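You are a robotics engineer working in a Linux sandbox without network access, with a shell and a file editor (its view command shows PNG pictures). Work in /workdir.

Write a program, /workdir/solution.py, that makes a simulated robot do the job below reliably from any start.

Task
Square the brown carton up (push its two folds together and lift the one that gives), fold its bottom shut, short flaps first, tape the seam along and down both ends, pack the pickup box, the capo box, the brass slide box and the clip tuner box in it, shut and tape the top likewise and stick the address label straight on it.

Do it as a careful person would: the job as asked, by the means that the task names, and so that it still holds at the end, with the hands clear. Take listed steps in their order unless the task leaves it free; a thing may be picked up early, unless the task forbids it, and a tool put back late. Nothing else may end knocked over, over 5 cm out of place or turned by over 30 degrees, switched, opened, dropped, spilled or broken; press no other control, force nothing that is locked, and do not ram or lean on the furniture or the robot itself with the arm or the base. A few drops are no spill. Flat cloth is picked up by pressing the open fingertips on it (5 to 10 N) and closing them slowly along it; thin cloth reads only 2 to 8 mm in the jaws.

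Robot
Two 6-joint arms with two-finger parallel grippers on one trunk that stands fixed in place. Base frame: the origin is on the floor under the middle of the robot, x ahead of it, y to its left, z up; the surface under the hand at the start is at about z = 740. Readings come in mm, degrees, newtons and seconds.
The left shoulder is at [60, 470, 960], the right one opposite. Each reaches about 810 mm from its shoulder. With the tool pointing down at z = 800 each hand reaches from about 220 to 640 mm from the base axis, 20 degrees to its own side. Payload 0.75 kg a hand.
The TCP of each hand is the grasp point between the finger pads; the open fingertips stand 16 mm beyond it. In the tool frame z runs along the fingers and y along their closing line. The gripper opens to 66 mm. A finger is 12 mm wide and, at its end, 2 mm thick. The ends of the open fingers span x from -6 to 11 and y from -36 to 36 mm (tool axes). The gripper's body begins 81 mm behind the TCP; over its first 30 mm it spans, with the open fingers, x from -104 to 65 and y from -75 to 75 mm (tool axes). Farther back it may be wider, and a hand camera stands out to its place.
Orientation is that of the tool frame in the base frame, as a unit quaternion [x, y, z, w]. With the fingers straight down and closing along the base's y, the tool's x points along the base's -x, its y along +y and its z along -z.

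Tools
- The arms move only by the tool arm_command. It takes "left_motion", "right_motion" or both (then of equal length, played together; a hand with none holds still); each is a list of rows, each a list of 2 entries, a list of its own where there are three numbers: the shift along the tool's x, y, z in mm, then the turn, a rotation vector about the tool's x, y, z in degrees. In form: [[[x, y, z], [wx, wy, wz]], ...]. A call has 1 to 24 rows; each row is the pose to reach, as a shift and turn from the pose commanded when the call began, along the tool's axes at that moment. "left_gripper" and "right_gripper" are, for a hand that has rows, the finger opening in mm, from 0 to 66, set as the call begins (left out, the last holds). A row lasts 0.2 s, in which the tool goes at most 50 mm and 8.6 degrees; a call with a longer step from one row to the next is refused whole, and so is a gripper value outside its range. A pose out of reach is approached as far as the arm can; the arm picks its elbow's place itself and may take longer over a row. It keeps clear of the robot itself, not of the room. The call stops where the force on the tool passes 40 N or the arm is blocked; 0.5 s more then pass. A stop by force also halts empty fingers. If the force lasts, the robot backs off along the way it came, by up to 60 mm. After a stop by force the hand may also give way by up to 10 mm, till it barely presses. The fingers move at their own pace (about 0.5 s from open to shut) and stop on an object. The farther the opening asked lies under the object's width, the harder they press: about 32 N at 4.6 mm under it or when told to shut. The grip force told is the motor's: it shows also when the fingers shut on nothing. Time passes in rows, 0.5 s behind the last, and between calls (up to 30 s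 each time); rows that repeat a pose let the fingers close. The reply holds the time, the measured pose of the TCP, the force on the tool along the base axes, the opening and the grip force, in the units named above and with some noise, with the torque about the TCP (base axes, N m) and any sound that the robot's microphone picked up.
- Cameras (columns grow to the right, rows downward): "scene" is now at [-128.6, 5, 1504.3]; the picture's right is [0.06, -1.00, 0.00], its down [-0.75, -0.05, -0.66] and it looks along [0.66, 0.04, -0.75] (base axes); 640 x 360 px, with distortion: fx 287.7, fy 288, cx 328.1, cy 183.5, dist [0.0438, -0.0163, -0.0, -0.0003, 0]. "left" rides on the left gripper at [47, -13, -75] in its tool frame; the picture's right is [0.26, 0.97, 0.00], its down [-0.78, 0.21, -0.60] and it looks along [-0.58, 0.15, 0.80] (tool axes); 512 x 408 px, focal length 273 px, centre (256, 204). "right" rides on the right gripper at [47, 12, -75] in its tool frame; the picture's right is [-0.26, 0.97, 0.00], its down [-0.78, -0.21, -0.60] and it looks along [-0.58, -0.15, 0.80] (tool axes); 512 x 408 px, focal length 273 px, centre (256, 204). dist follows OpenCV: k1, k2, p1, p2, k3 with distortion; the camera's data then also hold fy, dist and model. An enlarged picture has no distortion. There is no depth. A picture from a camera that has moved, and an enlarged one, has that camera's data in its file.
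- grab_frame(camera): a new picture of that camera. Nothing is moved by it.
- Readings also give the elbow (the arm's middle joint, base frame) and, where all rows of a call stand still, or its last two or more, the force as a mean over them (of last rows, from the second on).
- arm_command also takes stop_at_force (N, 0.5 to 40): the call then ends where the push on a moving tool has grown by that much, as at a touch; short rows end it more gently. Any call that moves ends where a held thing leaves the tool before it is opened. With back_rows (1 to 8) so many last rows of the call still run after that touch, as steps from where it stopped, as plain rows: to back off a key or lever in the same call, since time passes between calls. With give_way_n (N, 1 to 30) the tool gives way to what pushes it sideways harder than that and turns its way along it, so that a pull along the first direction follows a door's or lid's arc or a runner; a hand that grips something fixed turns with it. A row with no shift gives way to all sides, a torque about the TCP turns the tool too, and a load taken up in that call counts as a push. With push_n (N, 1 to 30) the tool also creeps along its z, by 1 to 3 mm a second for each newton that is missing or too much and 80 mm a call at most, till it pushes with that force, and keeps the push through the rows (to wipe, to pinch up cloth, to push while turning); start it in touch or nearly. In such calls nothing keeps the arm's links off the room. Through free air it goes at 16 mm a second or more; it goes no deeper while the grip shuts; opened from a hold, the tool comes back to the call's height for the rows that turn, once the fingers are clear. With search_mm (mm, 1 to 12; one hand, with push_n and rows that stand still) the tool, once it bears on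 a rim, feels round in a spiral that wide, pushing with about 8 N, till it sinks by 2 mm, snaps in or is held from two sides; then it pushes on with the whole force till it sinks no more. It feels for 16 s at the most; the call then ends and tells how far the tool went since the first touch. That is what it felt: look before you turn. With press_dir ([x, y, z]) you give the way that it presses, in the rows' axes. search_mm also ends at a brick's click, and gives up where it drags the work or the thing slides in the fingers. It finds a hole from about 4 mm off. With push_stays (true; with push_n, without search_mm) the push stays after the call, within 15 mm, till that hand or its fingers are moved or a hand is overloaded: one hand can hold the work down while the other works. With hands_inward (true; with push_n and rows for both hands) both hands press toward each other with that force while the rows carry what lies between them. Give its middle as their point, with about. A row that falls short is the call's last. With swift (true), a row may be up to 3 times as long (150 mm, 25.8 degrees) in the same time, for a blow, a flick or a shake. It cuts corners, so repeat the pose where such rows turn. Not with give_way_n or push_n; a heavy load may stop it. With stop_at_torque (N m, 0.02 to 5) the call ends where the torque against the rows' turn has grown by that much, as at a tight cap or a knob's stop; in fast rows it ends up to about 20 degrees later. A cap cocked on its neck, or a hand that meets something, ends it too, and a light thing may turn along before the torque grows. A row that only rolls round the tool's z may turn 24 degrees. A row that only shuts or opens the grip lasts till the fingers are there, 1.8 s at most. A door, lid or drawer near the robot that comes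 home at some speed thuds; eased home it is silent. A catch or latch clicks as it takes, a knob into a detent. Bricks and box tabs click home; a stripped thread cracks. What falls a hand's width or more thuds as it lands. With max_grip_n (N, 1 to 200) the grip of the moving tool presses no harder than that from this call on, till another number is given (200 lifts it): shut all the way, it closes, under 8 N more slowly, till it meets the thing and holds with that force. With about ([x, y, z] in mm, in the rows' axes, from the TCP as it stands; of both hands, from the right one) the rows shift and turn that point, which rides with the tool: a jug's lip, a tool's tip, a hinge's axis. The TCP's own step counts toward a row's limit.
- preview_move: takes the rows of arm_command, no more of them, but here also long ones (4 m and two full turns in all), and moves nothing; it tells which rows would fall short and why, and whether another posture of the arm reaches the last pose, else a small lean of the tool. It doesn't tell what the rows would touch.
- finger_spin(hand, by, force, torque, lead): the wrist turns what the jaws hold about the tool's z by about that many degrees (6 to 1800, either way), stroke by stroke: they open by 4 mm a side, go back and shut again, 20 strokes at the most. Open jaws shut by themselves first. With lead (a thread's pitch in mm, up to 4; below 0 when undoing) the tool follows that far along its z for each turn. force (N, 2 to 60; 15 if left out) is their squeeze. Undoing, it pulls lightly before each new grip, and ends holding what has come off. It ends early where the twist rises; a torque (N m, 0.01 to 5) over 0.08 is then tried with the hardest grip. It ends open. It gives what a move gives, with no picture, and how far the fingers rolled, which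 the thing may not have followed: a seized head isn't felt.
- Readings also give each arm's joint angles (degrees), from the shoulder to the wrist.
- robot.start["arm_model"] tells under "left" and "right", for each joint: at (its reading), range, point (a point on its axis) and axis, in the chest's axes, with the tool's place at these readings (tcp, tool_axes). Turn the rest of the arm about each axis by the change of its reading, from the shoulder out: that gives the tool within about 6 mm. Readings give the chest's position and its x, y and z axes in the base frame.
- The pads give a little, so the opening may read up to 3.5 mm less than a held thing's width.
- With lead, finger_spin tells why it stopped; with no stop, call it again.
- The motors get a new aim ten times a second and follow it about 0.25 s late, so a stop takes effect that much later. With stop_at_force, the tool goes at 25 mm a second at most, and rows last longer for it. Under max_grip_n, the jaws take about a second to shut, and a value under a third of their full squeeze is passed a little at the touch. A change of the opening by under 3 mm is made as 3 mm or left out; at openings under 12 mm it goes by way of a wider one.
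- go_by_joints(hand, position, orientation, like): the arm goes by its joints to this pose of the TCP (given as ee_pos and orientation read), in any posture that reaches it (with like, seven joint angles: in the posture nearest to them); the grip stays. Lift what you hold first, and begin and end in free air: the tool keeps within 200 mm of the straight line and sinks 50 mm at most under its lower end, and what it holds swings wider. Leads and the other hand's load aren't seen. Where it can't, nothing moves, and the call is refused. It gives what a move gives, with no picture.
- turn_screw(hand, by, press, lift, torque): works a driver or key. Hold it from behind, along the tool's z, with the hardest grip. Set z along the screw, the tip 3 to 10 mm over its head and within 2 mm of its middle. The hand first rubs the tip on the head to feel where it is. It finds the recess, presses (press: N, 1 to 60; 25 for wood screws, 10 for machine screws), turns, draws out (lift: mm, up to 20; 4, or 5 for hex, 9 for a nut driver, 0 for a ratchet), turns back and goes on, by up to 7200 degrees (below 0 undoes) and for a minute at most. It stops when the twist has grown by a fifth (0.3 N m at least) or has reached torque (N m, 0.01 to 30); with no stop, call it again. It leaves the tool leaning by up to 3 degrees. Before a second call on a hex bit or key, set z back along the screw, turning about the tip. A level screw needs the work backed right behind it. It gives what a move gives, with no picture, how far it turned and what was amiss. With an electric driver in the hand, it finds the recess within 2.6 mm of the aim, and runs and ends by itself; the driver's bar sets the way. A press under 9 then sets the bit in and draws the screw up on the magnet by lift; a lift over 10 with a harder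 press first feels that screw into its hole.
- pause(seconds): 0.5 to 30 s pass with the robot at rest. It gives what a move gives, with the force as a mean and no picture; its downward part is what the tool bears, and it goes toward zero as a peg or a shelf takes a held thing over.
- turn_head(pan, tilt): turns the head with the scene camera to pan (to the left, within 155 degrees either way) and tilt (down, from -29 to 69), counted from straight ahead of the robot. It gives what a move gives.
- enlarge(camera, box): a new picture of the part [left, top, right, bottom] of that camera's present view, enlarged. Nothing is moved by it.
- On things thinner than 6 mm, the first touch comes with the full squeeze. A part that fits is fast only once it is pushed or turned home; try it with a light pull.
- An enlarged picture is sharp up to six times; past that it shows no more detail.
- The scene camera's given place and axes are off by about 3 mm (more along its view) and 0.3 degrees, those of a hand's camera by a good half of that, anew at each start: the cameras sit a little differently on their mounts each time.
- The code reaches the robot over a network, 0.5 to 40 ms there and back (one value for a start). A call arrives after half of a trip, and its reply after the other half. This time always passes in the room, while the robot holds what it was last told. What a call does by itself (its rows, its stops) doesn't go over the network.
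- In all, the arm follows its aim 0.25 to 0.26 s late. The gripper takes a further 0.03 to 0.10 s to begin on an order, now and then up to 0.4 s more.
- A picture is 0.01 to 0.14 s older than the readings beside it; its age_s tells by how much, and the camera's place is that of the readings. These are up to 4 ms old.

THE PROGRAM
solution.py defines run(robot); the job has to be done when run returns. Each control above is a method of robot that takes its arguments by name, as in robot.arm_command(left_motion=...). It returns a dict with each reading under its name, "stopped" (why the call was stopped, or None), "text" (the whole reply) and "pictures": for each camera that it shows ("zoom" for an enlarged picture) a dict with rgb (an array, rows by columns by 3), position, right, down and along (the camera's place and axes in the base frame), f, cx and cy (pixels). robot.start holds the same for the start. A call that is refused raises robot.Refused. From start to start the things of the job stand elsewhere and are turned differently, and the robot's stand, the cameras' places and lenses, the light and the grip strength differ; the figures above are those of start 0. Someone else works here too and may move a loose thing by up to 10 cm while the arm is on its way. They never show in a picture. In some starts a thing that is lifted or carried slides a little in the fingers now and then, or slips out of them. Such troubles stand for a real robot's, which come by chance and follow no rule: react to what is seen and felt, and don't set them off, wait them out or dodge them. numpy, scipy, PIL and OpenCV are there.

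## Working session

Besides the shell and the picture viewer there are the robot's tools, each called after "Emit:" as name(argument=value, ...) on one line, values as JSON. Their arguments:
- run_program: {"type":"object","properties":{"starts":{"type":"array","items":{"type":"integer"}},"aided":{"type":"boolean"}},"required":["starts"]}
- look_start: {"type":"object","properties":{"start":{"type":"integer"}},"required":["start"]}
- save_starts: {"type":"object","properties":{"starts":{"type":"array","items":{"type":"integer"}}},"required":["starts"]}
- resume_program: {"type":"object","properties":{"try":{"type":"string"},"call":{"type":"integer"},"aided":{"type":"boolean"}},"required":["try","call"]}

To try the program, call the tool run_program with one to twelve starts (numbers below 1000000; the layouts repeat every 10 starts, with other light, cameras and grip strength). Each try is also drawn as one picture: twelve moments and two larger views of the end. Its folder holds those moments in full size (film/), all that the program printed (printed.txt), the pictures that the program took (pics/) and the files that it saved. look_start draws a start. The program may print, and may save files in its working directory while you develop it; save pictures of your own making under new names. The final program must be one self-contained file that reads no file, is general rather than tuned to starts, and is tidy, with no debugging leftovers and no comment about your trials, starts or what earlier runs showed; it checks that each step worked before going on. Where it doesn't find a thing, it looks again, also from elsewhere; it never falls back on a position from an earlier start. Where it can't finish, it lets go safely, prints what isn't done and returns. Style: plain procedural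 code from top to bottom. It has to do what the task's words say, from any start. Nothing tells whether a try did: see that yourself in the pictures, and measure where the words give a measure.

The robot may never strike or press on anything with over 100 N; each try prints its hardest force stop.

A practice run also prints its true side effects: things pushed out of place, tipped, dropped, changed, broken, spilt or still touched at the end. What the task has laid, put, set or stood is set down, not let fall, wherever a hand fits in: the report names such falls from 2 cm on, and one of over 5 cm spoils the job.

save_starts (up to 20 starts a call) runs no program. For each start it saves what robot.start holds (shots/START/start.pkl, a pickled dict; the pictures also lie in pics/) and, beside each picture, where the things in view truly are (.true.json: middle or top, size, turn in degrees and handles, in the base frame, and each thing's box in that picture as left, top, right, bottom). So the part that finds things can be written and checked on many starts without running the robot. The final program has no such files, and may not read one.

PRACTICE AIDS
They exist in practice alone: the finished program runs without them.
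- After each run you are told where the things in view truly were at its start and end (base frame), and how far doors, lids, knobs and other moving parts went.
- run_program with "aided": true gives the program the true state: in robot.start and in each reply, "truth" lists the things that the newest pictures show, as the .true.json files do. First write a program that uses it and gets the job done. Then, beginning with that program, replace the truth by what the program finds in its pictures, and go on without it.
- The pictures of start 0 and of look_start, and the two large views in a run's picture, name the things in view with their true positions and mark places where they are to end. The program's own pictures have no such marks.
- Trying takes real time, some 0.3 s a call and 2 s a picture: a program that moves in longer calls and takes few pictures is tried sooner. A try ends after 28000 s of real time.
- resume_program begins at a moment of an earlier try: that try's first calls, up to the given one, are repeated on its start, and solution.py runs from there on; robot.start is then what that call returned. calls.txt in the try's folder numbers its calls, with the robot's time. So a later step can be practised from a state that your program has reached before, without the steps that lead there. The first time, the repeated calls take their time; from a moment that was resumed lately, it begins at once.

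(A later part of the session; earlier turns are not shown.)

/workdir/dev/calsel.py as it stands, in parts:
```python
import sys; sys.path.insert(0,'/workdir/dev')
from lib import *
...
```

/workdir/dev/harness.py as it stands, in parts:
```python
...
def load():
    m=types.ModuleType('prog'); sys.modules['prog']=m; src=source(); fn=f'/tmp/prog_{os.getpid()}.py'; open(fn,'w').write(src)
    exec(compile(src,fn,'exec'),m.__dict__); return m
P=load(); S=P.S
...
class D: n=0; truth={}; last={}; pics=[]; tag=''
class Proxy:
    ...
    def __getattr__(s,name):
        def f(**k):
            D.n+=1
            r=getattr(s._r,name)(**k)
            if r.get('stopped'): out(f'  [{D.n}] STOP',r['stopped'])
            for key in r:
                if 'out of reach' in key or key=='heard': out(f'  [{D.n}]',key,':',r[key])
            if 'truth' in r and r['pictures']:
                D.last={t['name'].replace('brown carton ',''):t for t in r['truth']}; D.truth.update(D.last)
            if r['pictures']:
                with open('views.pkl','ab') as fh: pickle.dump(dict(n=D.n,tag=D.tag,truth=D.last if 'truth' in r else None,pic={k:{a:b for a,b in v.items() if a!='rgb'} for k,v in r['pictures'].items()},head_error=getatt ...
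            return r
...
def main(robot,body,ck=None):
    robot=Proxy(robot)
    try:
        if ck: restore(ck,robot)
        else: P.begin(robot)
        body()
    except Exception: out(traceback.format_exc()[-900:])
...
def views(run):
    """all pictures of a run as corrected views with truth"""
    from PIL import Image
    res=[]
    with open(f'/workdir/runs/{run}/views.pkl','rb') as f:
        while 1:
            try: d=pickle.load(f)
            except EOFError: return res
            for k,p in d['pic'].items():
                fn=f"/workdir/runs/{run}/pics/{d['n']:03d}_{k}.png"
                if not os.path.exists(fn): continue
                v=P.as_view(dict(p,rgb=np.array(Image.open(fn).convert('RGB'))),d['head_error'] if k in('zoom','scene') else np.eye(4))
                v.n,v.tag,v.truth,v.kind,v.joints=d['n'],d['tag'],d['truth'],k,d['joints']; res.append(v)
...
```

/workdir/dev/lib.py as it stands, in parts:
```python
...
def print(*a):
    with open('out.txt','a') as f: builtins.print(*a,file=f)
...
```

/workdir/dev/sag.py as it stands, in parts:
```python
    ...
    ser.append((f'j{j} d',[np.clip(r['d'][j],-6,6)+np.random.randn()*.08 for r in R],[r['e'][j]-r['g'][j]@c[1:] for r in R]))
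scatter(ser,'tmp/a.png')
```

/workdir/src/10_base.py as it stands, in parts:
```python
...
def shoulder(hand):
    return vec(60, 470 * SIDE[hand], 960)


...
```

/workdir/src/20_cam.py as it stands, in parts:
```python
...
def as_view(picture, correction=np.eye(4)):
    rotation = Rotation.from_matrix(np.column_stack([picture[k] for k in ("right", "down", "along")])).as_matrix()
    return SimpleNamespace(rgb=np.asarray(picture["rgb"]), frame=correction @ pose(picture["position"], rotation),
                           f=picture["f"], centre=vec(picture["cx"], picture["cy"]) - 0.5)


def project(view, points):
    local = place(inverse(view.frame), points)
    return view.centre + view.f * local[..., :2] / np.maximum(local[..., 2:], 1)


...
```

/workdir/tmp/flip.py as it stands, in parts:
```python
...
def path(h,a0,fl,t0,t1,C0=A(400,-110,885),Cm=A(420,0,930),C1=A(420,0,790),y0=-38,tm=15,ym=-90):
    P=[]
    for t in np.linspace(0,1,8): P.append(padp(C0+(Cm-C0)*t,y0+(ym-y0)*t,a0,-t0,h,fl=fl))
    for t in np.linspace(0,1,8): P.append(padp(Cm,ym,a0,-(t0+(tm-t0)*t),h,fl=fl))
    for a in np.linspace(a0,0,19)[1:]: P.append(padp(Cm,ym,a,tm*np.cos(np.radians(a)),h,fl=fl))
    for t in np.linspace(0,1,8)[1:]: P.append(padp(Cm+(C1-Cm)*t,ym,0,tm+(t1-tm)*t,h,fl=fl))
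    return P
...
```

Emit:
run_program(starts=[100,101,102,103,104,105,106,107,108,109], aided=true)

```text
start 100: the program ran to its end; ended at 88 s after 46 calls; force stops 0; side effects: none; picture: runs/062_start100/film.png
truly, at the start (base frame, mm): brown carton middle [452.0, 88.0, 742.0], turned -81.0 degrees; pickup box middle [623.0, 274.0, 758.0], turned -42.0 degrees; brown carton inside top [408.0, 81.0, 828.0], turned -81.0 degrees; capo box middle [549.0, -303.0, 753.0], turned 36.0 degrees; brass slide box middle [365.0, 306.0, 757.0], turned -17.0 degrees; clip tuner box middle [388.0, -270.0, 755.0], turned 7.0 degrees; address label middle [459.0, 448.0, 815.0], turned -105.0 degrees; brown carton back bottom flap middle [385.0, -94.0, 752.0], turned to 0.0 degrees (shut 90.0, open 0.0); label feeder middle [484.0, 441.0, 777.0], turned -105.0 degrees; brown carton back wall middle [477.0, -80.0, 752.0], turned to 178.0 degrees (shut 90.0, open 0.0); brown carton front bottom flap middle [359.0, 74.0, 742.0], turned to 0.0 degrees (shut 90.0, open 0.0); brown carton left bottom flap middle [358.0, 109.0, 749.0], turned to 0.0 degrees (shut 90.0, open 0.0); brown carton left wall middle [447.0, 123.0, 749.0], turned to 2.0 degrees (shut 90.0, open 0.0); brown carton back top flap middle [570.0, -66.0, 752.0], turned to 0.0 degrees (shut 90.0, open 0.0); brown carton left top flap middle [536.0, 136.0, 749.0], turned to 0.0 degrees (shut 90.0, open 0.0); brown carton front top flap middle [545.0, 102.0, 742.0], turned to 0.0 degrees (shut 90.0, open 0.0)
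truly, at the end (base frame, mm): pickup box middle [623.0, 274.0, 758.0], turned -42.0 degrees; brown carton inside top [408.0, 81.0, 828.0], turned -81.0 degrees; capo box middle [549.0, -303.0, 753.0], turned 36.0 degrees; clip tuner box middle [388.0, -270.0, 755.0], turned 7.0 degrees; red tape gun middle [516.0, -443.0, 769.0], turned 5.0 degrees
truly, parts that move: brown carton back bottom flap turns from 90 (shut) to 0 (open) degrees: 0 at the start, 0 to 0 on the way, 0 at the end; brown carton back wall turns from 90 (shut) to 0 (open) degrees: 178 at the start, 178 to 178 on the way, 178 at the end; brown carton front bottom flap turns from 90 (shut) to 0 (open) degrees: 0 at the start, 0 to 0 on the way, 0 at the end; brown carton left bottom flap turns from 90 (shut) to 0 (open) degrees: 0 at the start, 0 to 0 on the way, 0 at the end; brown carton left wall turns from 90 (shut) to 0 (open) degrees: 2 at the start, 2 to 2 on the way, 2 at the end; brown carton back top flap turns from 90 (shut) to 0 (open) degrees: 0 at the start, 0 to 0 on the way, 0 at the end; brown carton left top flap turns from 90 (shut) to 0 (open) degrees: 0 at the start, 0 to 0 on the way, 0 at the end; brown carton front top flap turns from 90 (shut) to 0 (open) degrees: 0 at the start, 0 to 0 on the way, 0 at the end

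start 101: the program ran to its end; ended at 88 s after 46 calls; force stops 0; side effects: none; picture: runs/062_start101/film.png
truly, at the start (base frame, mm): brown carton middle [394.0, 128.0, 742.0], turned -119.0 degrees; pickup box middle [364.0, 333.0, 758.0], turned -177.0 degrees; brown carton inside top [355.0, 149.0, 828.0], turned -119.0 degrees; capo box middle [449.0, -220.0, 753.0], turned 6.0 degrees; brass slide box middle [232.0, 295.0, 757.0], turned -11.0 degrees; clip tuner box middle [233.0, -230.0, 755.0], turned -13.0 degrees; address label middle [399.0, 473.0, 815.0], turned -66.0 degrees; brown carton back wall middle [313.0, -21.0, 752.0], turned to 178.0 degrees (shut 90.0, open 0.0); brown carton back bottom flap middle [230.0, 24.0, 752.0], turned to 0.0 degrees (shut 90.0, open 0.0); brown carton back top flap middle [395.0, -66.0, 752.0], turned to 0.0 degrees (shut 90.0, open 0.0); brown carton front bottom flap middle [312.0, 173.0, 742.0], turned to 0.0 degrees (shut 90.0, open 0.0); brown carton left wall middle [411.0, 159.0, 749.0], turned to 2.0 degrees (shut 90.0, open 0.0); brown carton left bottom flap middle [332.0, 202.0, 749.0], turned to 0.0 degrees (shut 90.0, open 0.0); brown carton front top flap middle [477.0, 83.0, 742.0], turned to 0.0 degrees (shut 90.0, open 0.0); label feeder middle [422.0, 483.0, 777.0], turned -66.0 degrees; brown carton left top flap middle [490.0, 116.0, 749.0], turned to 0.0 degrees (shut 90.0, open 0.0)
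truly, at the end (base frame, mm): brown carton inside top [355.0, 149.0, 828.0], turned -119.0 degrees; capo box middle [449.0, -220.0, 753.0], turned 6.0 degrees; clip tuner box middle [233.0, -230.0, 755.0], turned -13.0 degrees; red tape gun middle [393.0, -387.0, 769.0], turned -6.0 degrees
truly, parts that move: brown carton back wall turns from 90 (shut) to 0 (open) degrees: 178 at the start, 178 to 178 on the way, 178 at the end; brown carton back bottom flap turns from 90 (shut) to 0 (open) degrees: 0 at the start, 0 to 0 on the way, 0 at the end; brown carton back top flap turns from 90 (shut) to 0 (open) degrees: 0 at the start, 0 to 0 on the way, 0 at the end; brown carton front bottom flap turns from 90 (shut) to 0 (open) degrees: 0 at the start, 0 to 0 on the way, 0 at the end; brown carton left wall turns from 90 (shut) to 0 (open) degrees: 2 at the start, 2 to 2 on the way, 2 at the end; brown carton left bottom flap turns from 90 (shut) to 0 (open) degrees: 0 at the start, 0 to 0 on the way, 0 at the end; brown carton front top flap turns from 90 (shut) to 0 (open) degrees: 0 at the start, 0 to 0 on the way, 0 at the end; brown carton left top flap turns from 90 (shut) to 0 (open) degrees: 0 at the start, 0 to 0 on the way, 0 at the end

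start 102: the program ran to its end; ended at 88 s after 47 calls; force stops 0; side effects: none; picture: runs/062_start102/film.png
truly, at the start (base frame, mm): brown carton middle [420.0, 72.0, 742.0], turned -101.0 degrees; pickup box middle [352.0, 341.0, 758.0], turned -57.0 degrees; brown carton inside top [377.0, 80.0, 828.0], turned -101.0 degrees; capo box middle [453.0, -356.0, 753.0], turned -169.0 degrees; brass slide box middle [680.0, 151.0, 757.0], turned -177.0 degrees; clip tuner box middle [350.0, -269.0, 755.0], turned -77.0 degrees; address label middle [565.0, 333.0, 815.0], turned -66.0 degrees; brown carton back bottom flap middle [297.0, -78.0, 752.0], turned to 0.0 degrees (shut 90.0, open 0.0); brown carton back wall middle [389.0, -95.0, 752.0], turned to 178.0 degrees (shut 90.0, open 0.0); brown carton back top flap middle [482.0, -113.0, 752.0], turned to 0.0 degrees (shut 90.0, open 0.0); brown carton left bottom flap middle [338.0, 123.0, 749.0], turned to 0.0 degrees (shut 90.0, open 0.0); brown carton left wall middle [427.0, 106.0, 749.0], turned to 2.0 degrees (shut 90.0, open 0.0); brown carton front bottom flap middle [328.0, 89.0, 742.0], turned to 0.0 degrees (shut 90.0, open 0.0); brown carton left top flap middle [515.0, 90.0, 749.0], turned to 0.0 degrees (shut 90.0, open 0.0); brown carton front top flap middle [513.0, 54.0, 742.0], turned to 0.0 degrees (shut 90.0, open 0.0); label feeder middle [589.0, 344.0, 777.0], turned -66.0 degrees
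truly, at the end (base frame, mm): brown carton inside top [377.0, 80.0, 828.0], turned -101.0 degrees; capo box middle [453.0, -356.0, 753.0], turned -169.0 degrees; brass slide box middle [680.0, 151.0, 757.0], turned -177.0 degrees; clip tuner box middle [350.0, -269.0, 755.0], turned -77.0 degrees; red tape gun middle [532.0, -490.0, 769.0], turned -3.0 degrees
truly, parts that move: brown carton back bottom flap turns from 90 (shut) to 0 (open) degrees: 0 at the start, 0 to 0 on the way, 0 at the end; brown carton back wall turns from 90 (shut) to 0 (open) degrees: 178 at the start, 178 to 178 on the way, 178 at the end; brown carton back top flap turns from 90 (shut) to 0 (open) degrees: 0 at the start, 0 to 0 on the way, 0 at the end; brown carton left bottom flap turns from 90 (shut) to 0 (open) degrees: 0 at the start, 0 to 0 on the way, 0 at the end; brown carton left wall turns from 90 (shut) to 0 (open) degrees: 2 at the start, 2 to 2 on the way, 2 at the end; brown carton front bottom flap turns from 90 (shut) to 0 (open) degrees: 0 at the start, 0 to 0 on the way, 0 at the end; brown carton left top flap turns from 90 (shut) to 0 (open) degrees: 0 at the start, 0 to 0 on the way, 0 at the end; brown carton front top flap turns from 90 (shut) to 0 (open) degrees: 0 at the start, 0 to 0 on the way, 0 at the end

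start 103: the program ran to its end; ended at 87 s after 46 calls; force stops 0; side effects: none; picture: runs/062_start103/film.png
truly, at the start (base frame, mm): brown carton middle [440.0, 135.0, 742.0], turned -90.0 degrees; pickup box middle [465.0, 320.0, 758.0], turned -2.0 degrees; brown carton inside top [395.0, 135.0, 828.0], turned -90.0 degrees; capo box middle [465.0, -218.0, 753.0], turned 2.0 degrees; brass slide box middle [353.0, 358.0, 757.0], turned -42.0 degrees; clip tuner box middle [340.0, -225.0, 755.0], turned 4.0 degrees; address label middle [475.0, 440.0, 815.0], turned -90.0 degrees; brown carton back bottom flap middle [346.0, -35.0, 752.0], turned to 0.0 degrees (shut 90.0, open 0.0); brown carton back wall middle [440.0, -35.0, 752.0], turned to 178.0 degrees (shut 90.0, open 0.0); label feeder middle [501.0, 440.0, 777.0], turned -90.0 degrees; brown carton left bottom flap middle [350.0, 170.0, 749.0], turned to 0.0 degrees (shut 90.0, open 0.0); brown carton front bottom flap middle [346.0, 135.0, 742.0], turned to 0.0 degrees (shut 90.0, open 0.0); brown carton left wall middle [440.0, 170.0, 749.0], turned to 2.0 degrees (shut 90.0, open 0.0); brown carton back top flap middle [534.0, -35.0, 752.0], turned to 0.0 degrees (shut 90.0, open 0.0); brown carton left top flap middle [530.0, 170.0, 749.0], turned to 0.0 degrees (shut 90.0, open 0.0); brown carton front top flap middle [534.0, 135.0, 742.0], turned to 0.0 degrees (shut 90.0, open 0.0)
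truly, at the end (base frame, mm): pickup box middle [465.0, 320.0, 758.0], turned -2.0 degrees; capo box middle [465.0, -218.0, 753.0], turned 2.0 degrees; clip tuner box middle [340.0, -225.0, 755.0], turned 4.0 degrees; label feeder middle [501.0, 440.0, 777.0], turned -90.0 degrees; red tape gun middle [464.0, -356.0, 769.0], turned 10.0 degrees
truly, parts that move: brown carton back bottom flap turns from 90 (shut) to 0 (open) degrees: 0 at the start, 0 to 0 on the way, 0 at the end; brown carton back wall turns from 90 (shut) to 0 (open) degrees: 178 at the start, 178 to 178 on the way, 178 at the end; brown carton left bottom flap turns from 90 (shut) to 0 (open) degrees: 0 at the start, 0 to 0 on the way, 0 at the end; brown carton front bottom flap turns from 90 (shut) to 0 (open) degrees: 0 at the start, 0 to 0 on the way, 0 at the end; brown carton left wall turns from 90 (shut) to 0 (open) degrees: 2 at the start, 2 to 2 on the way, 2 at the end; brown carton back top flap turns from 90 (shut) to 0 (open) degrees: 0 at the start, 0 to 0 on the way, 0 at the end; brown carton left top flap turns from 90 (shut) to 0 (open) degrees: 0 at the start, 0 to 0 on the way, 0 at the end; brown carton front top flap turns from 90 (shut) to 0 (open) degrees: 0 at the start, 0 to 0 on the way, 0 at the end

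start 104: the program ran to its end; ended at 88 s after 46 calls; force stops 0; side effects: none; picture: runs/062_start104/film.png
truly, at the start (base frame, mm): brown carton middle [371.0, 101.0, 742.0], turned -91.0 degrees; pickup box middle [402.0, 328.0, 758.0], turned -13.0 degrees; brown carton inside top [326.0, 102.0, 828.0], turned -91.0 degrees; capo box middle [461.0, -228.0, 753.0], turned 4.0 degrees; brass slide box middle [346.0, 428.0, 757.0], turned 152.0 degrees; clip tuner box middle [343.0, -226.0, 755.0], turned 158.0 degrees; address label middle [558.0, 421.0, 815.0], turned -121.0 degrees; brown carton back bottom flap middle [274.0, -67.0, 752.0], turned to 0.0 degrees (shut 90.0, open 0.0); brown carton back wall middle [368.0, -68.0, 752.0], turned to 178.0 degrees (shut 90.0, open 0.0); brown carton front bottom flap middle [277.0, 103.0, 742.0], turned to 0.0 degrees (shut 90.0, open 0.0); brown carton left bottom flap middle [281.0, 138.0, 749.0], turned to 0.0 degrees (shut 90.0, open 0.0); brown carton left wall middle [371.0, 137.0, 749.0], turned to 2.0 degrees (shut 90.0, open 0.0); brown carton back top flap middle [461.0, -70.0, 752.0], turned to 0.0 degrees (shut 90.0, open 0.0); brown carton left top flap middle [461.0, 135.0, 749.0], turned to 0.0 degrees (shut 90.0, open 0.0); label feeder middle [581.0, 408.0, 777.0], turned -121.0 degrees; brown carton front top flap middle [465.0, 100.0, 742.0], turned to 0.0 degrees (shut 90.0, open 0.0)
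truly, at the end (base frame, mm): capo box middle [461.0, -228.0, 753.0], turned 4.0 degrees; clip tuner box middle [343.0, -226.0, 755.0], turned 158.0 degrees; red tape gun middle [496.0, -397.0, 769.0], turned 21.0 degrees
truly, parts that move: brown carton back bottom flap turns from 90 (shut) to 0 (open) degrees: 0 at the start, 0 to 0 on the way, 0 at the end; brown carton back wall turns from 90 (shut) to 0 (open) degrees: 178 at the start, 178 to 178 on the way, 178 at the end; brown carton front bottom flap turns from 90 (shut) to 0 (open) degrees: 0 at the start, 0 to 0 on the way, 0 at the end; brown carton left bottom flap turns from 90 (shut) to 0 (open) degrees: 0 at the start, 0 to 0 on the way, 0 at the end; brown carton left wall turns from 90 (shut) to 0 (open) degrees: 2 at the start, 2 to 2 on the way, 2 at the end; brown carton back top flap turns from 90 (shut) to 0 (open) degrees: 0 at the start, 0 to 0 on the way, 0 at the end; brown carton left top flap turns from 90 (shut) to 0 (open) degrees: 0 at the start, 0 to 0 on the way, 0 at the end; brown carton front top flap turns from 90 (shut) to 0 (open) degrees: 0 at the start, 0 to 0 on the way, 0 at the end

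start 105: the program ran to its end; ended at 91 s after 47 calls; force stops 0; side effects: none; picture: runs/062_start105/film.png
truly, at the start (base frame, mm): brown carton middle [490.0, 135.0, 742.0], turned -90.0 degrees; pickup box middle [515.0, 320.0, 758.0], turned -2.0 degrees; brown carton inside top [445.0, 135.0, 828.0], turned -90.0 degrees; capo box middle [515.0, -218.0, 753.0], turned 2.0 degrees; brass slide box middle [379.0, 356.0, 757.0], turned -10.0 degrees; clip tuner box middle [390.0, -225.0, 755.0], turned 4.0 degrees; address label middle [525.0, 440.0, 815.0], turned -90.0 degrees; brown carton back bottom flap middle [396.0, -35.0, 752.0], turned to 0.0 degrees (shut 90.0, open 0.0); brown carton back wall middle [490.0, -35.0, 752.0], turned to 178.0 degrees (shut 90.0, open 0.0); label feeder middle [551.0, 440.0, 777.0], turned -90.0 degrees; brown carton left bottom flap middle [400.0, 170.0, 749.0], turned to 0.0 degrees (shut 90.0, open 0.0); brown carton left wall middle [490.0, 170.0, 749.0], turned to 2.0 degrees (shut 90.0, open 0.0); brown carton front bottom flap middle [396.0, 135.0, 742.0], turned to 0.0 degrees (shut 90.0, open 0.0); brown carton back top flap middle [584.0, -35.0, 752.0], turned to 0.0 degrees (shut 90.0, open 0.0); brown carton left top flap middle [580.0, 170.0, 749.0], turned to 0.0 degrees (shut 90.0, open 0.0); brown carton front top flap middle [584.0, 135.0, 742.0], turned to 0.0 degrees (shut 90.0, open 0.0)
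truly, at the end (base frame, mm): brown carton middle [490.0, 135.0, 742.0], turned -90.0 degrees; pickup box middle [515.0, 320.0, 758.0], turned -2.0 degrees; capo box middle [515.0, -218.0, 753.0], turned 2.0 degrees; clip tuner box middle [390.0, -225.0, 755.0], turned 4.0 degrees; address label middle [525.0, 440.0, 815.0], turned -90.0 degrees; label feeder middle [551.0, 440.0, 777.0], turned -90.0 degrees
truly, parts that move: brown carton back bottom flap turns from 90 (shut) to 0 (open) degrees: 0 at the start, 0 to 0 on the way, 0 at the end; brown carton back wall turns from 90 (shut) to 0 (open) degrees: 178 at the start, 178 to 178 on the way, 178 at the end; brown carton left bottom flap turns from 90 (shut) to 0 (open) degrees: 0 at the start, 0 to 0 on the way, 0 at the end; brown carton left wall turns from 90 (shut) to 0 (open) degrees: 2 at the start, 2 to 2 on the way, 2 at the end; brown carton front bottom flap turns from 90 (shut) to 0 (open) degrees: 0 at the start, 0 to 0 on the way, 0 at the end; brown carton back top flap turns from 90 (shut) to 0 (open) degrees: 0 at the start, 0 to 0 on the way, 0 at the end; brown carton left top flap turns from 90 (shut) to 0 (open) degrees: 0 at the start, 0 to 0 on the way, 0 at the end; brown carton front top flap turns from 90 (shut) to 0 (open) degrees: 0 at the start, 0 to 0 on the way, 0 at the end

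start 106: the program ran to its end; ended at 89 s after 47 calls; force stops 0; side effects: none; picture: runs/062_start106/film.png
truly, at the start (base frame, mm): brown carton middle [476.0, 102.0, 742.0], turned -96.0 degrees; pickup box middle [508.0, 316.0, 758.0], turned 30.0 degrees; brown carton inside top [432.0, 107.0, 828.0], turned -96.0 degrees; capo box middle [403.0, -223.0, 753.0], turned -11.0 degrees; brass slide box middle [394.0, 286.0, 757.0], turned -25.0 degrees; clip tuner box middle [306.0, -239.0, 755.0], turned -98.0 degrees; address label middle [440.0, 471.0, 815.0], turned -74.0 degrees; brown carton back bottom flap middle [366.0, -57.0, 752.0], turned to 0.0 degrees (shut 90.0, open 0.0); brown carton left bottom flap middle [390.0, 147.0, 749.0], turned to 0.0 degrees (shut 90.0, open 0.0); brown carton back wall middle [459.0, -67.0, 752.0], turned to 178.0 degrees (shut 90.0, open 0.0); brown carton left wall middle [480.0, 137.0, 749.0], turned to 2.0 degrees (shut 90.0, open 0.0); brown carton front bottom flap middle [383.0, 112.0, 742.0], turned to 0.0 degrees (shut 90.0, open 0.0); label feeder middle [465.0, 478.0, 777.0], turned -74.0 degrees; brown carton left top flap middle [569.0, 128.0, 749.0], turned to 0.0 degrees (shut 90.0, open 0.0); brown carton front top flap middle [570.0, 93.0, 742.0], turned to 0.0 degrees (shut 90.0, open 0.0); brown carton back top flap middle [552.0, -76.0, 752.0], turned to 0.0 degrees (shut 90.0, open 0.0)
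truly, at the end (base frame, mm): brown carton middle [476.0, 102.0, 742.0], turned -96.0 degrees; pickup box middle [508.0, 316.0, 758.0], turned 30.0 degrees; brown carton inside top [432.0, 107.0, 828.0], turned -96.0 degrees; capo box middle [403.0, -223.0, 753.0], turned -11.0 degrees; clip tuner box middle [306.0, -239.0, 755.0], turned -98.0 degrees
truly, parts that move: brown carton back bottom flap turns from 90 (shut) to 0 (open) degrees: 0 at the start, 0 to 0 on the way, 0 at the end; brown carton left bottom flap turns from 90 (shut) to 0 (open) degrees: 0 at the start, 0 to 0 on the way, 0 at the end; brown carton back wall turns from 90 (shut) to 0 (open) degrees: 178 at the start, 178 to 178 on the way, 178 at the end; brown carton left wall turns from 90 (shut) to 0 (open) degrees: 2 at the start, 2 to 2 on the way, 2 at the end; brown carton front bottom flap turns from 90 (shut) to 0 (open) degrees: 0 at the start, 0 to 0 on the way, 0 at the end; brown carton left top flap turns from 90 (shut) to 0 (open) degrees: 0 at the start, 0 to 0 on the way, 0 at the end; brown carton front top flap turns from 90 (shut) to 0 (open) degrees: 0 at the start, 0 to 0 on the way, 0 at the end; brown carton back top flap turns from 90 (shut) to 0 (open) degrees: 0 at the start, 0 to 0 on the way, 0 at the end

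start 107: the program ran to its end; ended at 88 s after 46 calls; force stops 0; side effects: none; picture: runs/062_start107/film.png
truly, at the start (base frame, mm): brown carton middle [390.0, 135.0, 742.0], turned -90.0 degrees; pickup box middle [314.0, 406.0, 758.0], turned -5.0 degrees; brown carton inside top [345.0, 135.0, 828.0], turned -90.0 degrees; capo box middle [415.0, -218.0, 753.0], turned 2.0 degrees; brass slide box middle [384.0, 296.0, 757.0], turned 150.0 degrees; clip tuner box middle [290.0, -225.0, 755.0], turned 4.0 degrees; address label middle [425.0, 440.0, 815.0], turned -90.0 degrees; brown carton back bottom flap middle [296.0, -35.0, 752.0], turned to 0.0 degrees (shut 90.0, open 0.0); label feeder middle [451.0, 440.0, 777.0], turned -90.0 degrees; brown carton back wall middle [390.0, -35.0, 752.0], turned to 178.0 degrees (shut 90.0, open 0.0); brown carton front bottom flap middle [296.0, 135.0, 742.0], turned to 0.0 degrees (shut 90.0, open 0.0); brown carton left wall middle [390.0, 170.0, 749.0], turned to 2.0 degrees (shut 90.0, open 0.0); brown carton left bottom flap middle [300.0, 170.0, 749.0], turned to 0.0 degrees (shut 90.0, open 0.0); brown carton back top flap middle [484.0, -35.0, 752.0], turned to 0.0 degrees (shut 90.0, open 0.0); brown carton left top flap middle [480.0, 170.0, 749.0], turned to 0.0 degrees (shut 90.0, open 0.0); brown carton front top flap middle [484.0, 135.0, 742.0], turned to 0.0 degrees (shut 90.0, open 0.0)
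truly, at the end (base frame, mm): capo box middle [415.0, -218.0, 753.0], turned 2.0 degrees; clip tuner box middle [290.0, -225.0, 755.0], turned 4.0 degrees; label feeder middle [451.0, 440.0, 777.0], turned -90.0 degrees; red tape gun middle [414.0, -356.0, 769.0], turned 10.0 degrees
truly, parts that move: brown carton back bottom flap turns from 90 (shut) to 0 (open) degrees: 0 at the start, 0 to 0 on the way, 0 at the end; brown carton back wall turns from 90 (shut) to 0 (open) degrees: 178 at the start, 178 to 178 on the way, 178 at the end; brown carton front bottom flap turns from 90 (shut) to 0 (open) degrees: 0 at the start, 0 to 0 on the way, 0 at the end; brown carton left wall turns from 90 (shut) to 0 (open) degrees: 2 at the start, 2 to 2 on the way, 2 at the end; brown carton left bottom flap turns from 90 (shut) to 0 (open) degrees: 0 at the start, 0 to 0 on the way, 0 at the end; brown carton back top flap turns from 90 (shut) to 0 (open) degrees: 0 at the start, 0 to 0 on the way, 0 at the end; brown carton left top flap turns from 90 (shut) to 0 (open) degrees: 0 at the start, 0 to 0 on the way, 0 at the end; brown carton front top flap turns from 90 (shut) to 0 (open) degrees: 0 at the start, 0 to 0 on the way, 0 at the end

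start 108: the program ran to its end; ended at 88 s after 46 calls; force stops 0; side effects: none; picture: runs/062_start108/film.png
truly, at the start (base frame, mm): brown carton middle [340.0, 135.0, 742.0], turned -90.0 degrees; pickup box middle [365.0, 320.0, 758.0], turned -2.0 degrees; brown carton inside top [295.0, 135.0, 828.0], turned -90.0 degrees; capo box middle [365.0, -218.0, 753.0], turned 2.0 degrees; brass slide box middle [241.0, 356.0, 757.0], turned -155.0 degrees; clip tuner box middle [240.0, -225.0, 755.0], turned 4.0 degrees; address label middle [375.0, 440.0, 815.0], turned -90.0 degrees; label feeder middle [401.0, 440.0, 777.0], turned -90.0 degrees; brown carton back bottom flap middle [246.0, -35.0, 752.0], turned to 0.0 degrees (shut 90.0, open 0.0); brown carton back wall middle [340.0, -35.0, 752.0], turned to 178.0 degrees (shut 90.0, open 0.0); brown carton back top flap middle [434.0, -35.0, 752.0], turned to 0.0 degrees (shut 90.0, open 0.0); brown carton front bottom flap middle [246.0, 135.0, 742.0], turned to 0.0 degrees (shut 90.0, open 0.0); brown carton left wall middle [340.0, 170.0, 749.0], turned to 2.0 degrees (shut 90.0, open 0.0); brown carton left bottom flap middle [250.0, 170.0, 749.0], turned to 0.0 degrees (shut 90.0, open 0.0); brown carton left top flap middle [430.0, 170.0, 749.0], turned to 0.0 degrees (shut 90.0, open 0.0); brown carton front top flap middle [434.0, 135.0, 742.0], turned to 0.0 degrees (shut 90.0, open 0.0)
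truly, at the end (base frame, mm): capo box middle [365.0, -218.0, 753.0], turned 2.0 degrees; clip tuner box middle [240.0, -225.0, 755.0], turned 4.0 degrees; red tape gun middle [364.0, -356.0, 769.0], turned 10.0 degrees
truly, parts that move: brown carton back bottom flap turns from 90 (shut) to 0 (open) degrees: 0 at the start, 0 to 0 on the way, 0 at the end; brown carton back wall turns from 90 (shut) to 0 (open) degrees: 178 at the start, 178 to 178 on the way, 178 at the end; brown carton back top flap turns from 90 (shut) to 0 (open) degrees: 0 at the start, 0 to 0 on the way, 0 at the end; brown carton front bottom flap turns from 90 (shut) to 0 (open) degrees: 0 at the start, 0 to 0 on the way, 0 at the end; brown carton left wall turns from 90 (shut) to 0 (open) degrees: 2 at the start, 2 to 2 on the way, 2 at the end; brown carton left bottom flap turns from 90 (shut) to 0 (open) degrees: 0 at the start, 0 to 0 on the way, 0 at the end; brown carton left top flap turns from 90 (shut) to 0 (open) degrees: 0 at the start, 0 to 0 on the way, 0 at the end; brown carton front top flap turns from 90 (shut) to 0 (open) degrees: 0 at the start, 0 to 0 on the way, 0 at the end

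start 109: the program ran to its end; ended at 91 s after 47 calls; force stops 0; side effects: none; picture: runs/062_start109/film.png
truly, at the start (base frame, mm): brown carton middle [427.0, 97.0, 742.0], turned -91.0 degrees; pickup box middle [424.0, 334.0, 758.0], turned 10.0 degrees; brown carton inside top [382.0, 97.0, 828.0], turned -91.0 degrees; capo box middle [505.0, -228.0, 753.0], turned 5.0 degrees; brass slide box middle [318.0, 352.0, 757.0], turned 159.0 degrees; clip tuner box middle [310.0, -243.0, 755.0], turned -8.0 degrees; address label middle [582.0, 398.0, 815.0], turned -91.0 degrees; brown carton back bottom flap middle [331.0, -72.0, 752.0], turned to 0.0 degrees (shut 90.0, open 0.0); brown carton back wall middle [425.0, -73.0, 752.0], turned to 178.0 degrees (shut 90.0, open 0.0); brown carton left wall middle [427.0, 132.0, 749.0], turned to 2.0 degrees (shut 90.0, open 0.0); brown carton left bottom flap middle [337.0, 133.0, 749.0], turned to 0.0 degrees (shut 90.0, open 0.0); label feeder middle [608.0, 397.0, 777.0], turned -91.0 degrees; brown carton front bottom flap middle [333.0, 98.0, 742.0], turned to 0.0 degrees (shut 90.0, open 0.0); brown carton left top flap middle [517.0, 131.0, 749.0], turned to 0.0 degrees (shut 90.0, open 0.0); brown carton back top flap middle [519.0, -74.0, 752.0], turned to 0.0 degrees (shut 90.0, open 0.0); brown carton front top flap middle [520.0, 96.0, 742.0], turned to 0.0 degrees (shut 90.0, open 0.0)
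truly, at the end (base frame, mm): brown carton inside top [382.0, 97.0, 828.0], turned -91.0 degrees; capo box middle [505.0, -228.0, 753.0], turned 5.0 degrees; clip tuner box middle [310.0, -243.0, 755.0], turned -8.0 degrees; address label middle [582.0, 398.0, 815.0], turned -91.0 degrees
truly, parts that move: brown carton back bottom flap turns from 90 (shut) to 0 (open) degrees: 0 at the start, 0 to 0 on the way, 0 at the end; brown carton back wall turns from 90 (shut) to 0 (open) degrees: 178 at the start, 178 to 178 on the way, 178 at the end; brown carton left wall turns from 90 (shut) to 0 (open) degrees: 2 at the start, 2 to 2 on the way, 2 at the end; brown carton left bottom flap turns from 90 (shut) to 0 (open) degrees: 0 at the start, 0 to 0 on the way, 0 at the end; brown carton front bottom flap turns from 90 (shut) to 0 (open) degrees: 0 at the start, 0 to 0 on the way, 0 at the end; brown carton left top flap turns from 90 (shut) to 0 (open) degrees: 0 at the start, 0 to 0 on the way, 0 at the end; brown carton back top flap turns from 90 (shut) to 0 (open) degrees: 0 at the start, 0 to 0 on the way, 0 at the end; brown carton front top flap turns from 90 (shut) to 0 (open) degrees: 0 at the start, 0 to 0 on the way, 0 at the end
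```

```bash
cd /workdir
for d in runs/062*; do cut -c1-220 $d/out.txt | grep -v CKPT; done; cat > /tmp/t.py <<'EOF'
import sys; sys.path.insert(0,'/workdir/dev')
from harness import *
from prog import *
from builtins import print
ims=[]
for s in range(100,110):
    V=[v for v in views(f'062_start{s}') if v.tag=='survey']; v=V[0]
    if s==100: print([w.rgb.shape for w in V],[w.f for w in V])
    xs,ys=np.meshgrid(np.arange(950,100,-2.5),np.arange(750,-750,-2.5),indexing='ij')
    u=project(v,np.stack([xs,ys,xs*0+745],-1)).astype(np.float32); im=cv2.remap(v.rgb,u[...,0],u[...,1],cv2.INTER_LINEAR)
    for h in HANDS: cv2.circle(im,(int((750-shoulder(h)[1])/2.5),int((950-60)/2.5)),int(570/2.5),(255,255,0),1)
    cv2.putText(im,str(s),(5,20),0,.7,(255,0,0),2); ims.append(im[:,30:-30])
ims+=[ims[0]*0]*2
cv2.imwrite('tmp/a.png',np.vstack([np.hstack(ims[i:i+3]) for i in range(0,12,3)])[...,::-1])
EOF
python3 /tmp/t.py
```

```text
14 [117, 195, 176, 172, 186, 174, 187, 138, 140, 158, 161, 151, 158, 158] err 0.2469019847643307 time 1.6739401817321777
{'left': array([-1. , -0.3, -0.2,  2.5, -0.2, -2.3]), 'right': array([ 1.3, -0.1,  0.1, -2.9, -2. , -1.9])} [656.6 -83.2 740. ] -2.117616702131314
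[45]  | l [ 271.7  496.4 1106.5] e[0.5 1.2 4.4] r[ 0.  -0.8  0.3] gap65.9 | r [ 275.5 -506.  1101.5] e[-0.3 -0.1  1.2] r[ 0.  -0.2 -0.3] gap65.9
14 [168, 184, 192, 200, 194, 206, 188, 139, 209, 208, 196, 198, 192, 193] err 0.2870679202718748 time 2.4727742671966553
{'left': array([ 1. ,  0.4, -0.2, -2.8, -1.2, -4.2]), 'right': array([ 0.1,  0.1,  0. ,  0.3, -0.9,  3.2])} [610.   40.8 740. ] 2.171688974632703
[45]  | l [ 275.   507.4 1105.4] e[0.1 0.6 5.2] r[ 0.2 -0.6  0.5] gap66.0 | r [ 272.6 -499.9 1100.7] e[-0.9 -0.8  0.9] r[-0.1 -0.1 -0.7] gap66.0
14 [233, 273, 282, 282, 286, 296, 280, 226, 220, 227, 213, 214, 208, 202] err 0.25251933869456294 time 1.0480260848999023
{'left': array([-0.3, -0.1, -0.3,  2.3,  0.8, -1.6]), 'right': array([-0.3, -0.2,  0.3, -0.7,  1.1,  1.3])} [ 637.7 -121.2  740. ] -17.224034805913607
[46]  | l [ 268.8  494.6 1107.8] e[0.3 1.5 5.8] r[ 0.  -0.7  0.4] gap66.0 | r [ 263.4 -502.2 1101.9] e[-1.   0.8  2.6] r[ 0.2 -0.2 -0. ] gap66.0
14 [140, 221, 155, 199, 186, 163, 186, 194, 186, 191, 175, 173, 168, 173] err 0.4098768133811901 time 1.5268244743347168
{'left': array([-2.4, -0.3,  0.2,  4.6,  4. , -2.2]), 'right': array([ 1.3, -0.1,  0.1, -0.5, -0.5, -2.1])} [697.9  82.8 740. ] 1.2705882285604493
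[45]  | l [ 259.   490.9 1105.7] e[2.5 0.3 4.3] r[ 0.1 -0.8  0.3] gap66.0 | r [ 271.7 -495.  1099.1] e[ 0.1  2.1 -0.5] r[ 0.1 -0.2 -0.1] gap66.0
14 [176, 204, 201, 225, 212, 219, 225, 142, 190, 188, 189, 201, 187, 189] err 0.1974533161624286 time 1.6263923645019531
{'left': array([-1.7, -0.1,  0.6,  3.4, -0.3,  0.5]), 'right': array([ 1.1,  0.3,  0.2, -1.9, -1.5,  1.5])} [631.5  50.2 740. ] -2.0271194566779847
[45]  | l [ 270.1  495.4 1101.1] e[0.2 0.9 3.4] r[ 0.4 -0.5  0.4] gap66.0 | r [ 275.6 -504.4 1099. ] e[ 0.4 -1.3  1.1] r[ 0.1 -0.3 -0.2] gap66.0
14 [182, 195, 145, 174, 161, 197, 174, 116, 113, 131, 119, 123, 124, 119] err 0.35168755898094983 time 1.778801441192627
{'left': array([-1. , -0.2,  0.4,  2.3, -1.9, -3.6]), 'right': array([ 0.6,  0.2, -0.6, -0.8,  0.8, -1.7])} [757.9  77.2 740. ] 0.26441136931822967
[46]  | l [ 276.7  496.1 1103.4] e[ 1.1 -0.6  4.2] r[ 0.1 -0.7 -0. ] gap66.0 | r [ 270.  -500.4 1103.3] e[0.6 0.4 0.8] r[-0.1 -0.1 -0.2] gap66.0
14 [124, 183, 204, 216, 191, 199, 217, 107, 131, 139, 130, 141, 142, 142] err 0.2078652292658478 time 2.9027693271636963
{'left': array([ 1.8,  0.1, -0.2, -5.5,  0.4, -2.9]), 'right': array([ 1.3,  0.2, -0.2, -3.7,  0.3, -1.2])} [658.2  47.7 740. ] -8.730423757362791
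[46]  | l [ 267.7  513.  1105.3] e[-0.2  0.7  3.8] r[-0.  -0.8  0.6] gap66.1 | r [ 268.4 -507.8 1100.4] e[-0.8 -0.1 -0.1] r[ 0.2 -0.2 -0.1] gap66.1
14 [157, 211, 199, 212, 203, 212, 232, 142, 199, 209, 202, 209, 191, 213] err 0.3266925022756384 time 2.0838961601257324
{'left': array([-1.7, -0.5,  0.5,  5.5, -1.4, -1. ]), 'right': array([ 0.4,  0.1, -0.1, -1. , -0.5,  0.3])} [660.8  66.4 740. ] 0.13856204929654986
[45]  | l [ 275.7  488.7 1105.6] e[1.3 0.6 5.6] r[ 0.1 -1.   0.4] gap66.0 | r [ 272.9 -501.5 1099.2] e[ 1.1  0.6 -0.8] r[ 0.1 -0.  -0.2] gap66.0
14 [177, 159, 157, 175, 176, 187, 171, 101, 146, 158, 153, 163, 156, 156] err 0.2535189848348088 time 1.0704309940338135
{'left': array([ 0.2,  0.3, -0.1, -1.8, -0.1,  0.8]), 'right': array([ 2.3,  0.4, -0.1, -5.6, -1.6, -1.8])} [612.4  73.5 740. ] 0.24957308841702788
[45]  | l [ 269.7  506.7 1102.5] e[-1.1  1.3  3.1] r[ 0.2 -0.9  0.5] gap66.0 | r [ 275.9 -511.1 1101.9] e[0.1 0.4 1.9] r[0.1 0.  0.2] gap66.0
14 [162, 145, 79, 148, 116, 139, 145, 194, 184, 187, 163, 171, 162, 165] err 0.58170302279093 time 1.77659273147583
{'left': array([-1.6, -0.1,  0.1,  3.5,  3.8, -1.7]), 'right': array([ 0.2,  0.1,  0.1,  1.1,  0.8, -0.9])} [692.3 102.4 740. ] -2.635416493702666
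[46]  | l [ 258.5  491.7 1104.1] e[ 1.  -0.2  3.7] r[ 0.1 -0.7 -0. ] gap66.0 | r [ 268.2 -494.9 1099.9] e[0.2 0.3 0.8] r[0. 0. 0.] gap66.0Traceback (most recent call last):
  File "/tmp/t.py", line 7, in <module>
    V=[v for v in views(f'062_start{s}') if v.tag=='survey']; v=V[0]
                                                                ~^^^
IndexError: list index out of range
```

View /workdir/tmp/a.png

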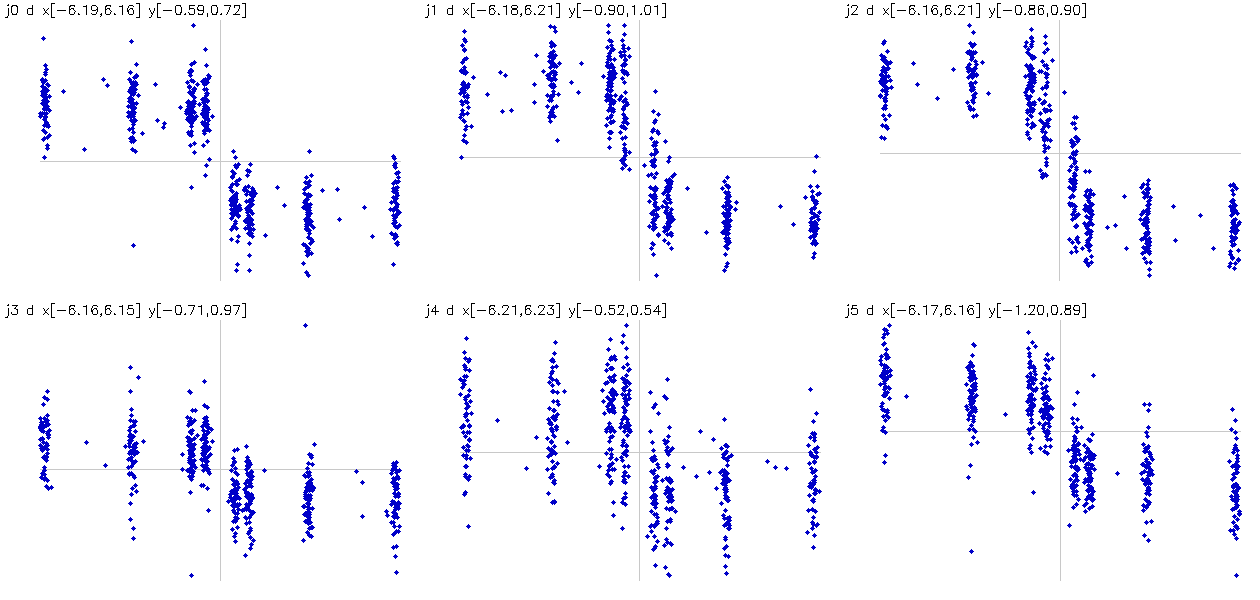

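```bash
cd /workdir; ls runs/062_start100/pics | grep png | tr '\n' ' '; tail -8 runs/062_start100/calls.txt | cut -c1-150; python3 - <<'EOF'
import pickle
f=open('/workdir/runs/062_start100/views.pkl','rb')
try:
  while 1: d=pickle.load(f); print(d['n'],d['tag'],list(d['pic']),end='; ')
except EOFError: pass
EOF
```

```text
000_left.png 000_right.png 000_scene.png 007_scene.png 008_zoom.png 009_zoom.png 012_left.png 014_left.png 018_left.png 021_left.png 024_left.png 026_left.png 029_left.png 035_right.png 037_right.png 041_right.png 044_right.png 047_right.png 049_right.png 052_right.png 055_zoom.png 056_zoom.png 057_zoom.png 058_zoom.png 39 78.5 s arm_command
40 78.5 s grab_frame
41 84.0 s arm_command
42 85.2 s enlarge
43 85.2 s enlarge
44 85.2 s enlarge
45 85.2 s enlarge
46 88.0 s turn_head
6  ['scene']; 7  ['zoom']; 8  ['zoom']; 10  ['left']; 12  ['left']; 15  ['left']; 17  ['left']; 19  ['left']; 21  ['left']; 23  ['left']; 27  ['right']; 29  ['right']; 32  ['right']; 34  ['right']; 36  ['right']; 38  ['right']; 40  ['right']; 42 survey ['zoom']; 43 survey ['zoom']; 44 survey ['zoom']; 45 survey ['zoom']; 
```

```bash
cd /workdir; python3 - <<'EOF'
s=open('dev/harness.py').read()
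s=s.replace("""    res=[]
    with open(f'/workdir/runs/{run}/views.pkl','rb') as f:""","""    res=[]; files=sorted(glob.glob(f'/workdir/runs/{run}/pics/*.png'),key=lambda f:int(os.path.basename(f).split('_')[0])); files=[f for f in files if not os.path.basename(f).startswith('000')]
    with open(f'/workdir/runs/{run}/views.pkl','rb') as f:""")
s=s.replace("""                fn=f"/workdir/runs/{run}/pics/{d['n']:03d}_{k}.png"
                if not os.path.exists(fn): continue
                v=P.as_view(dict(p,rgb=np.array(Image.open(fn).convert('RGB')))""","""                rgb=cv2.imdecode(d['png'][k],1) if 'png' in d else np.array(Image.open(files.pop(0)).convert('RGB'))
                v=P.as_view(dict(p,rgb=rgb)""")
s=s.replace("dict(n=D.n,tag=D.tag,","dict(n=D.n,tag=D.tag,png={k:cv2.imencode('.png',np.asarray(v['rgb']))[1] for k,v in r['pictures'].items()},")
open('dev/harness.py','w').write(s)
EOF
python3 /tmp/t.py
```

```text
[(358, 640, 3), (358, 640, 3), (358, 640, 3), (358, 640, 3)] [388.6, 648.0, 648.0, 648.0]
```

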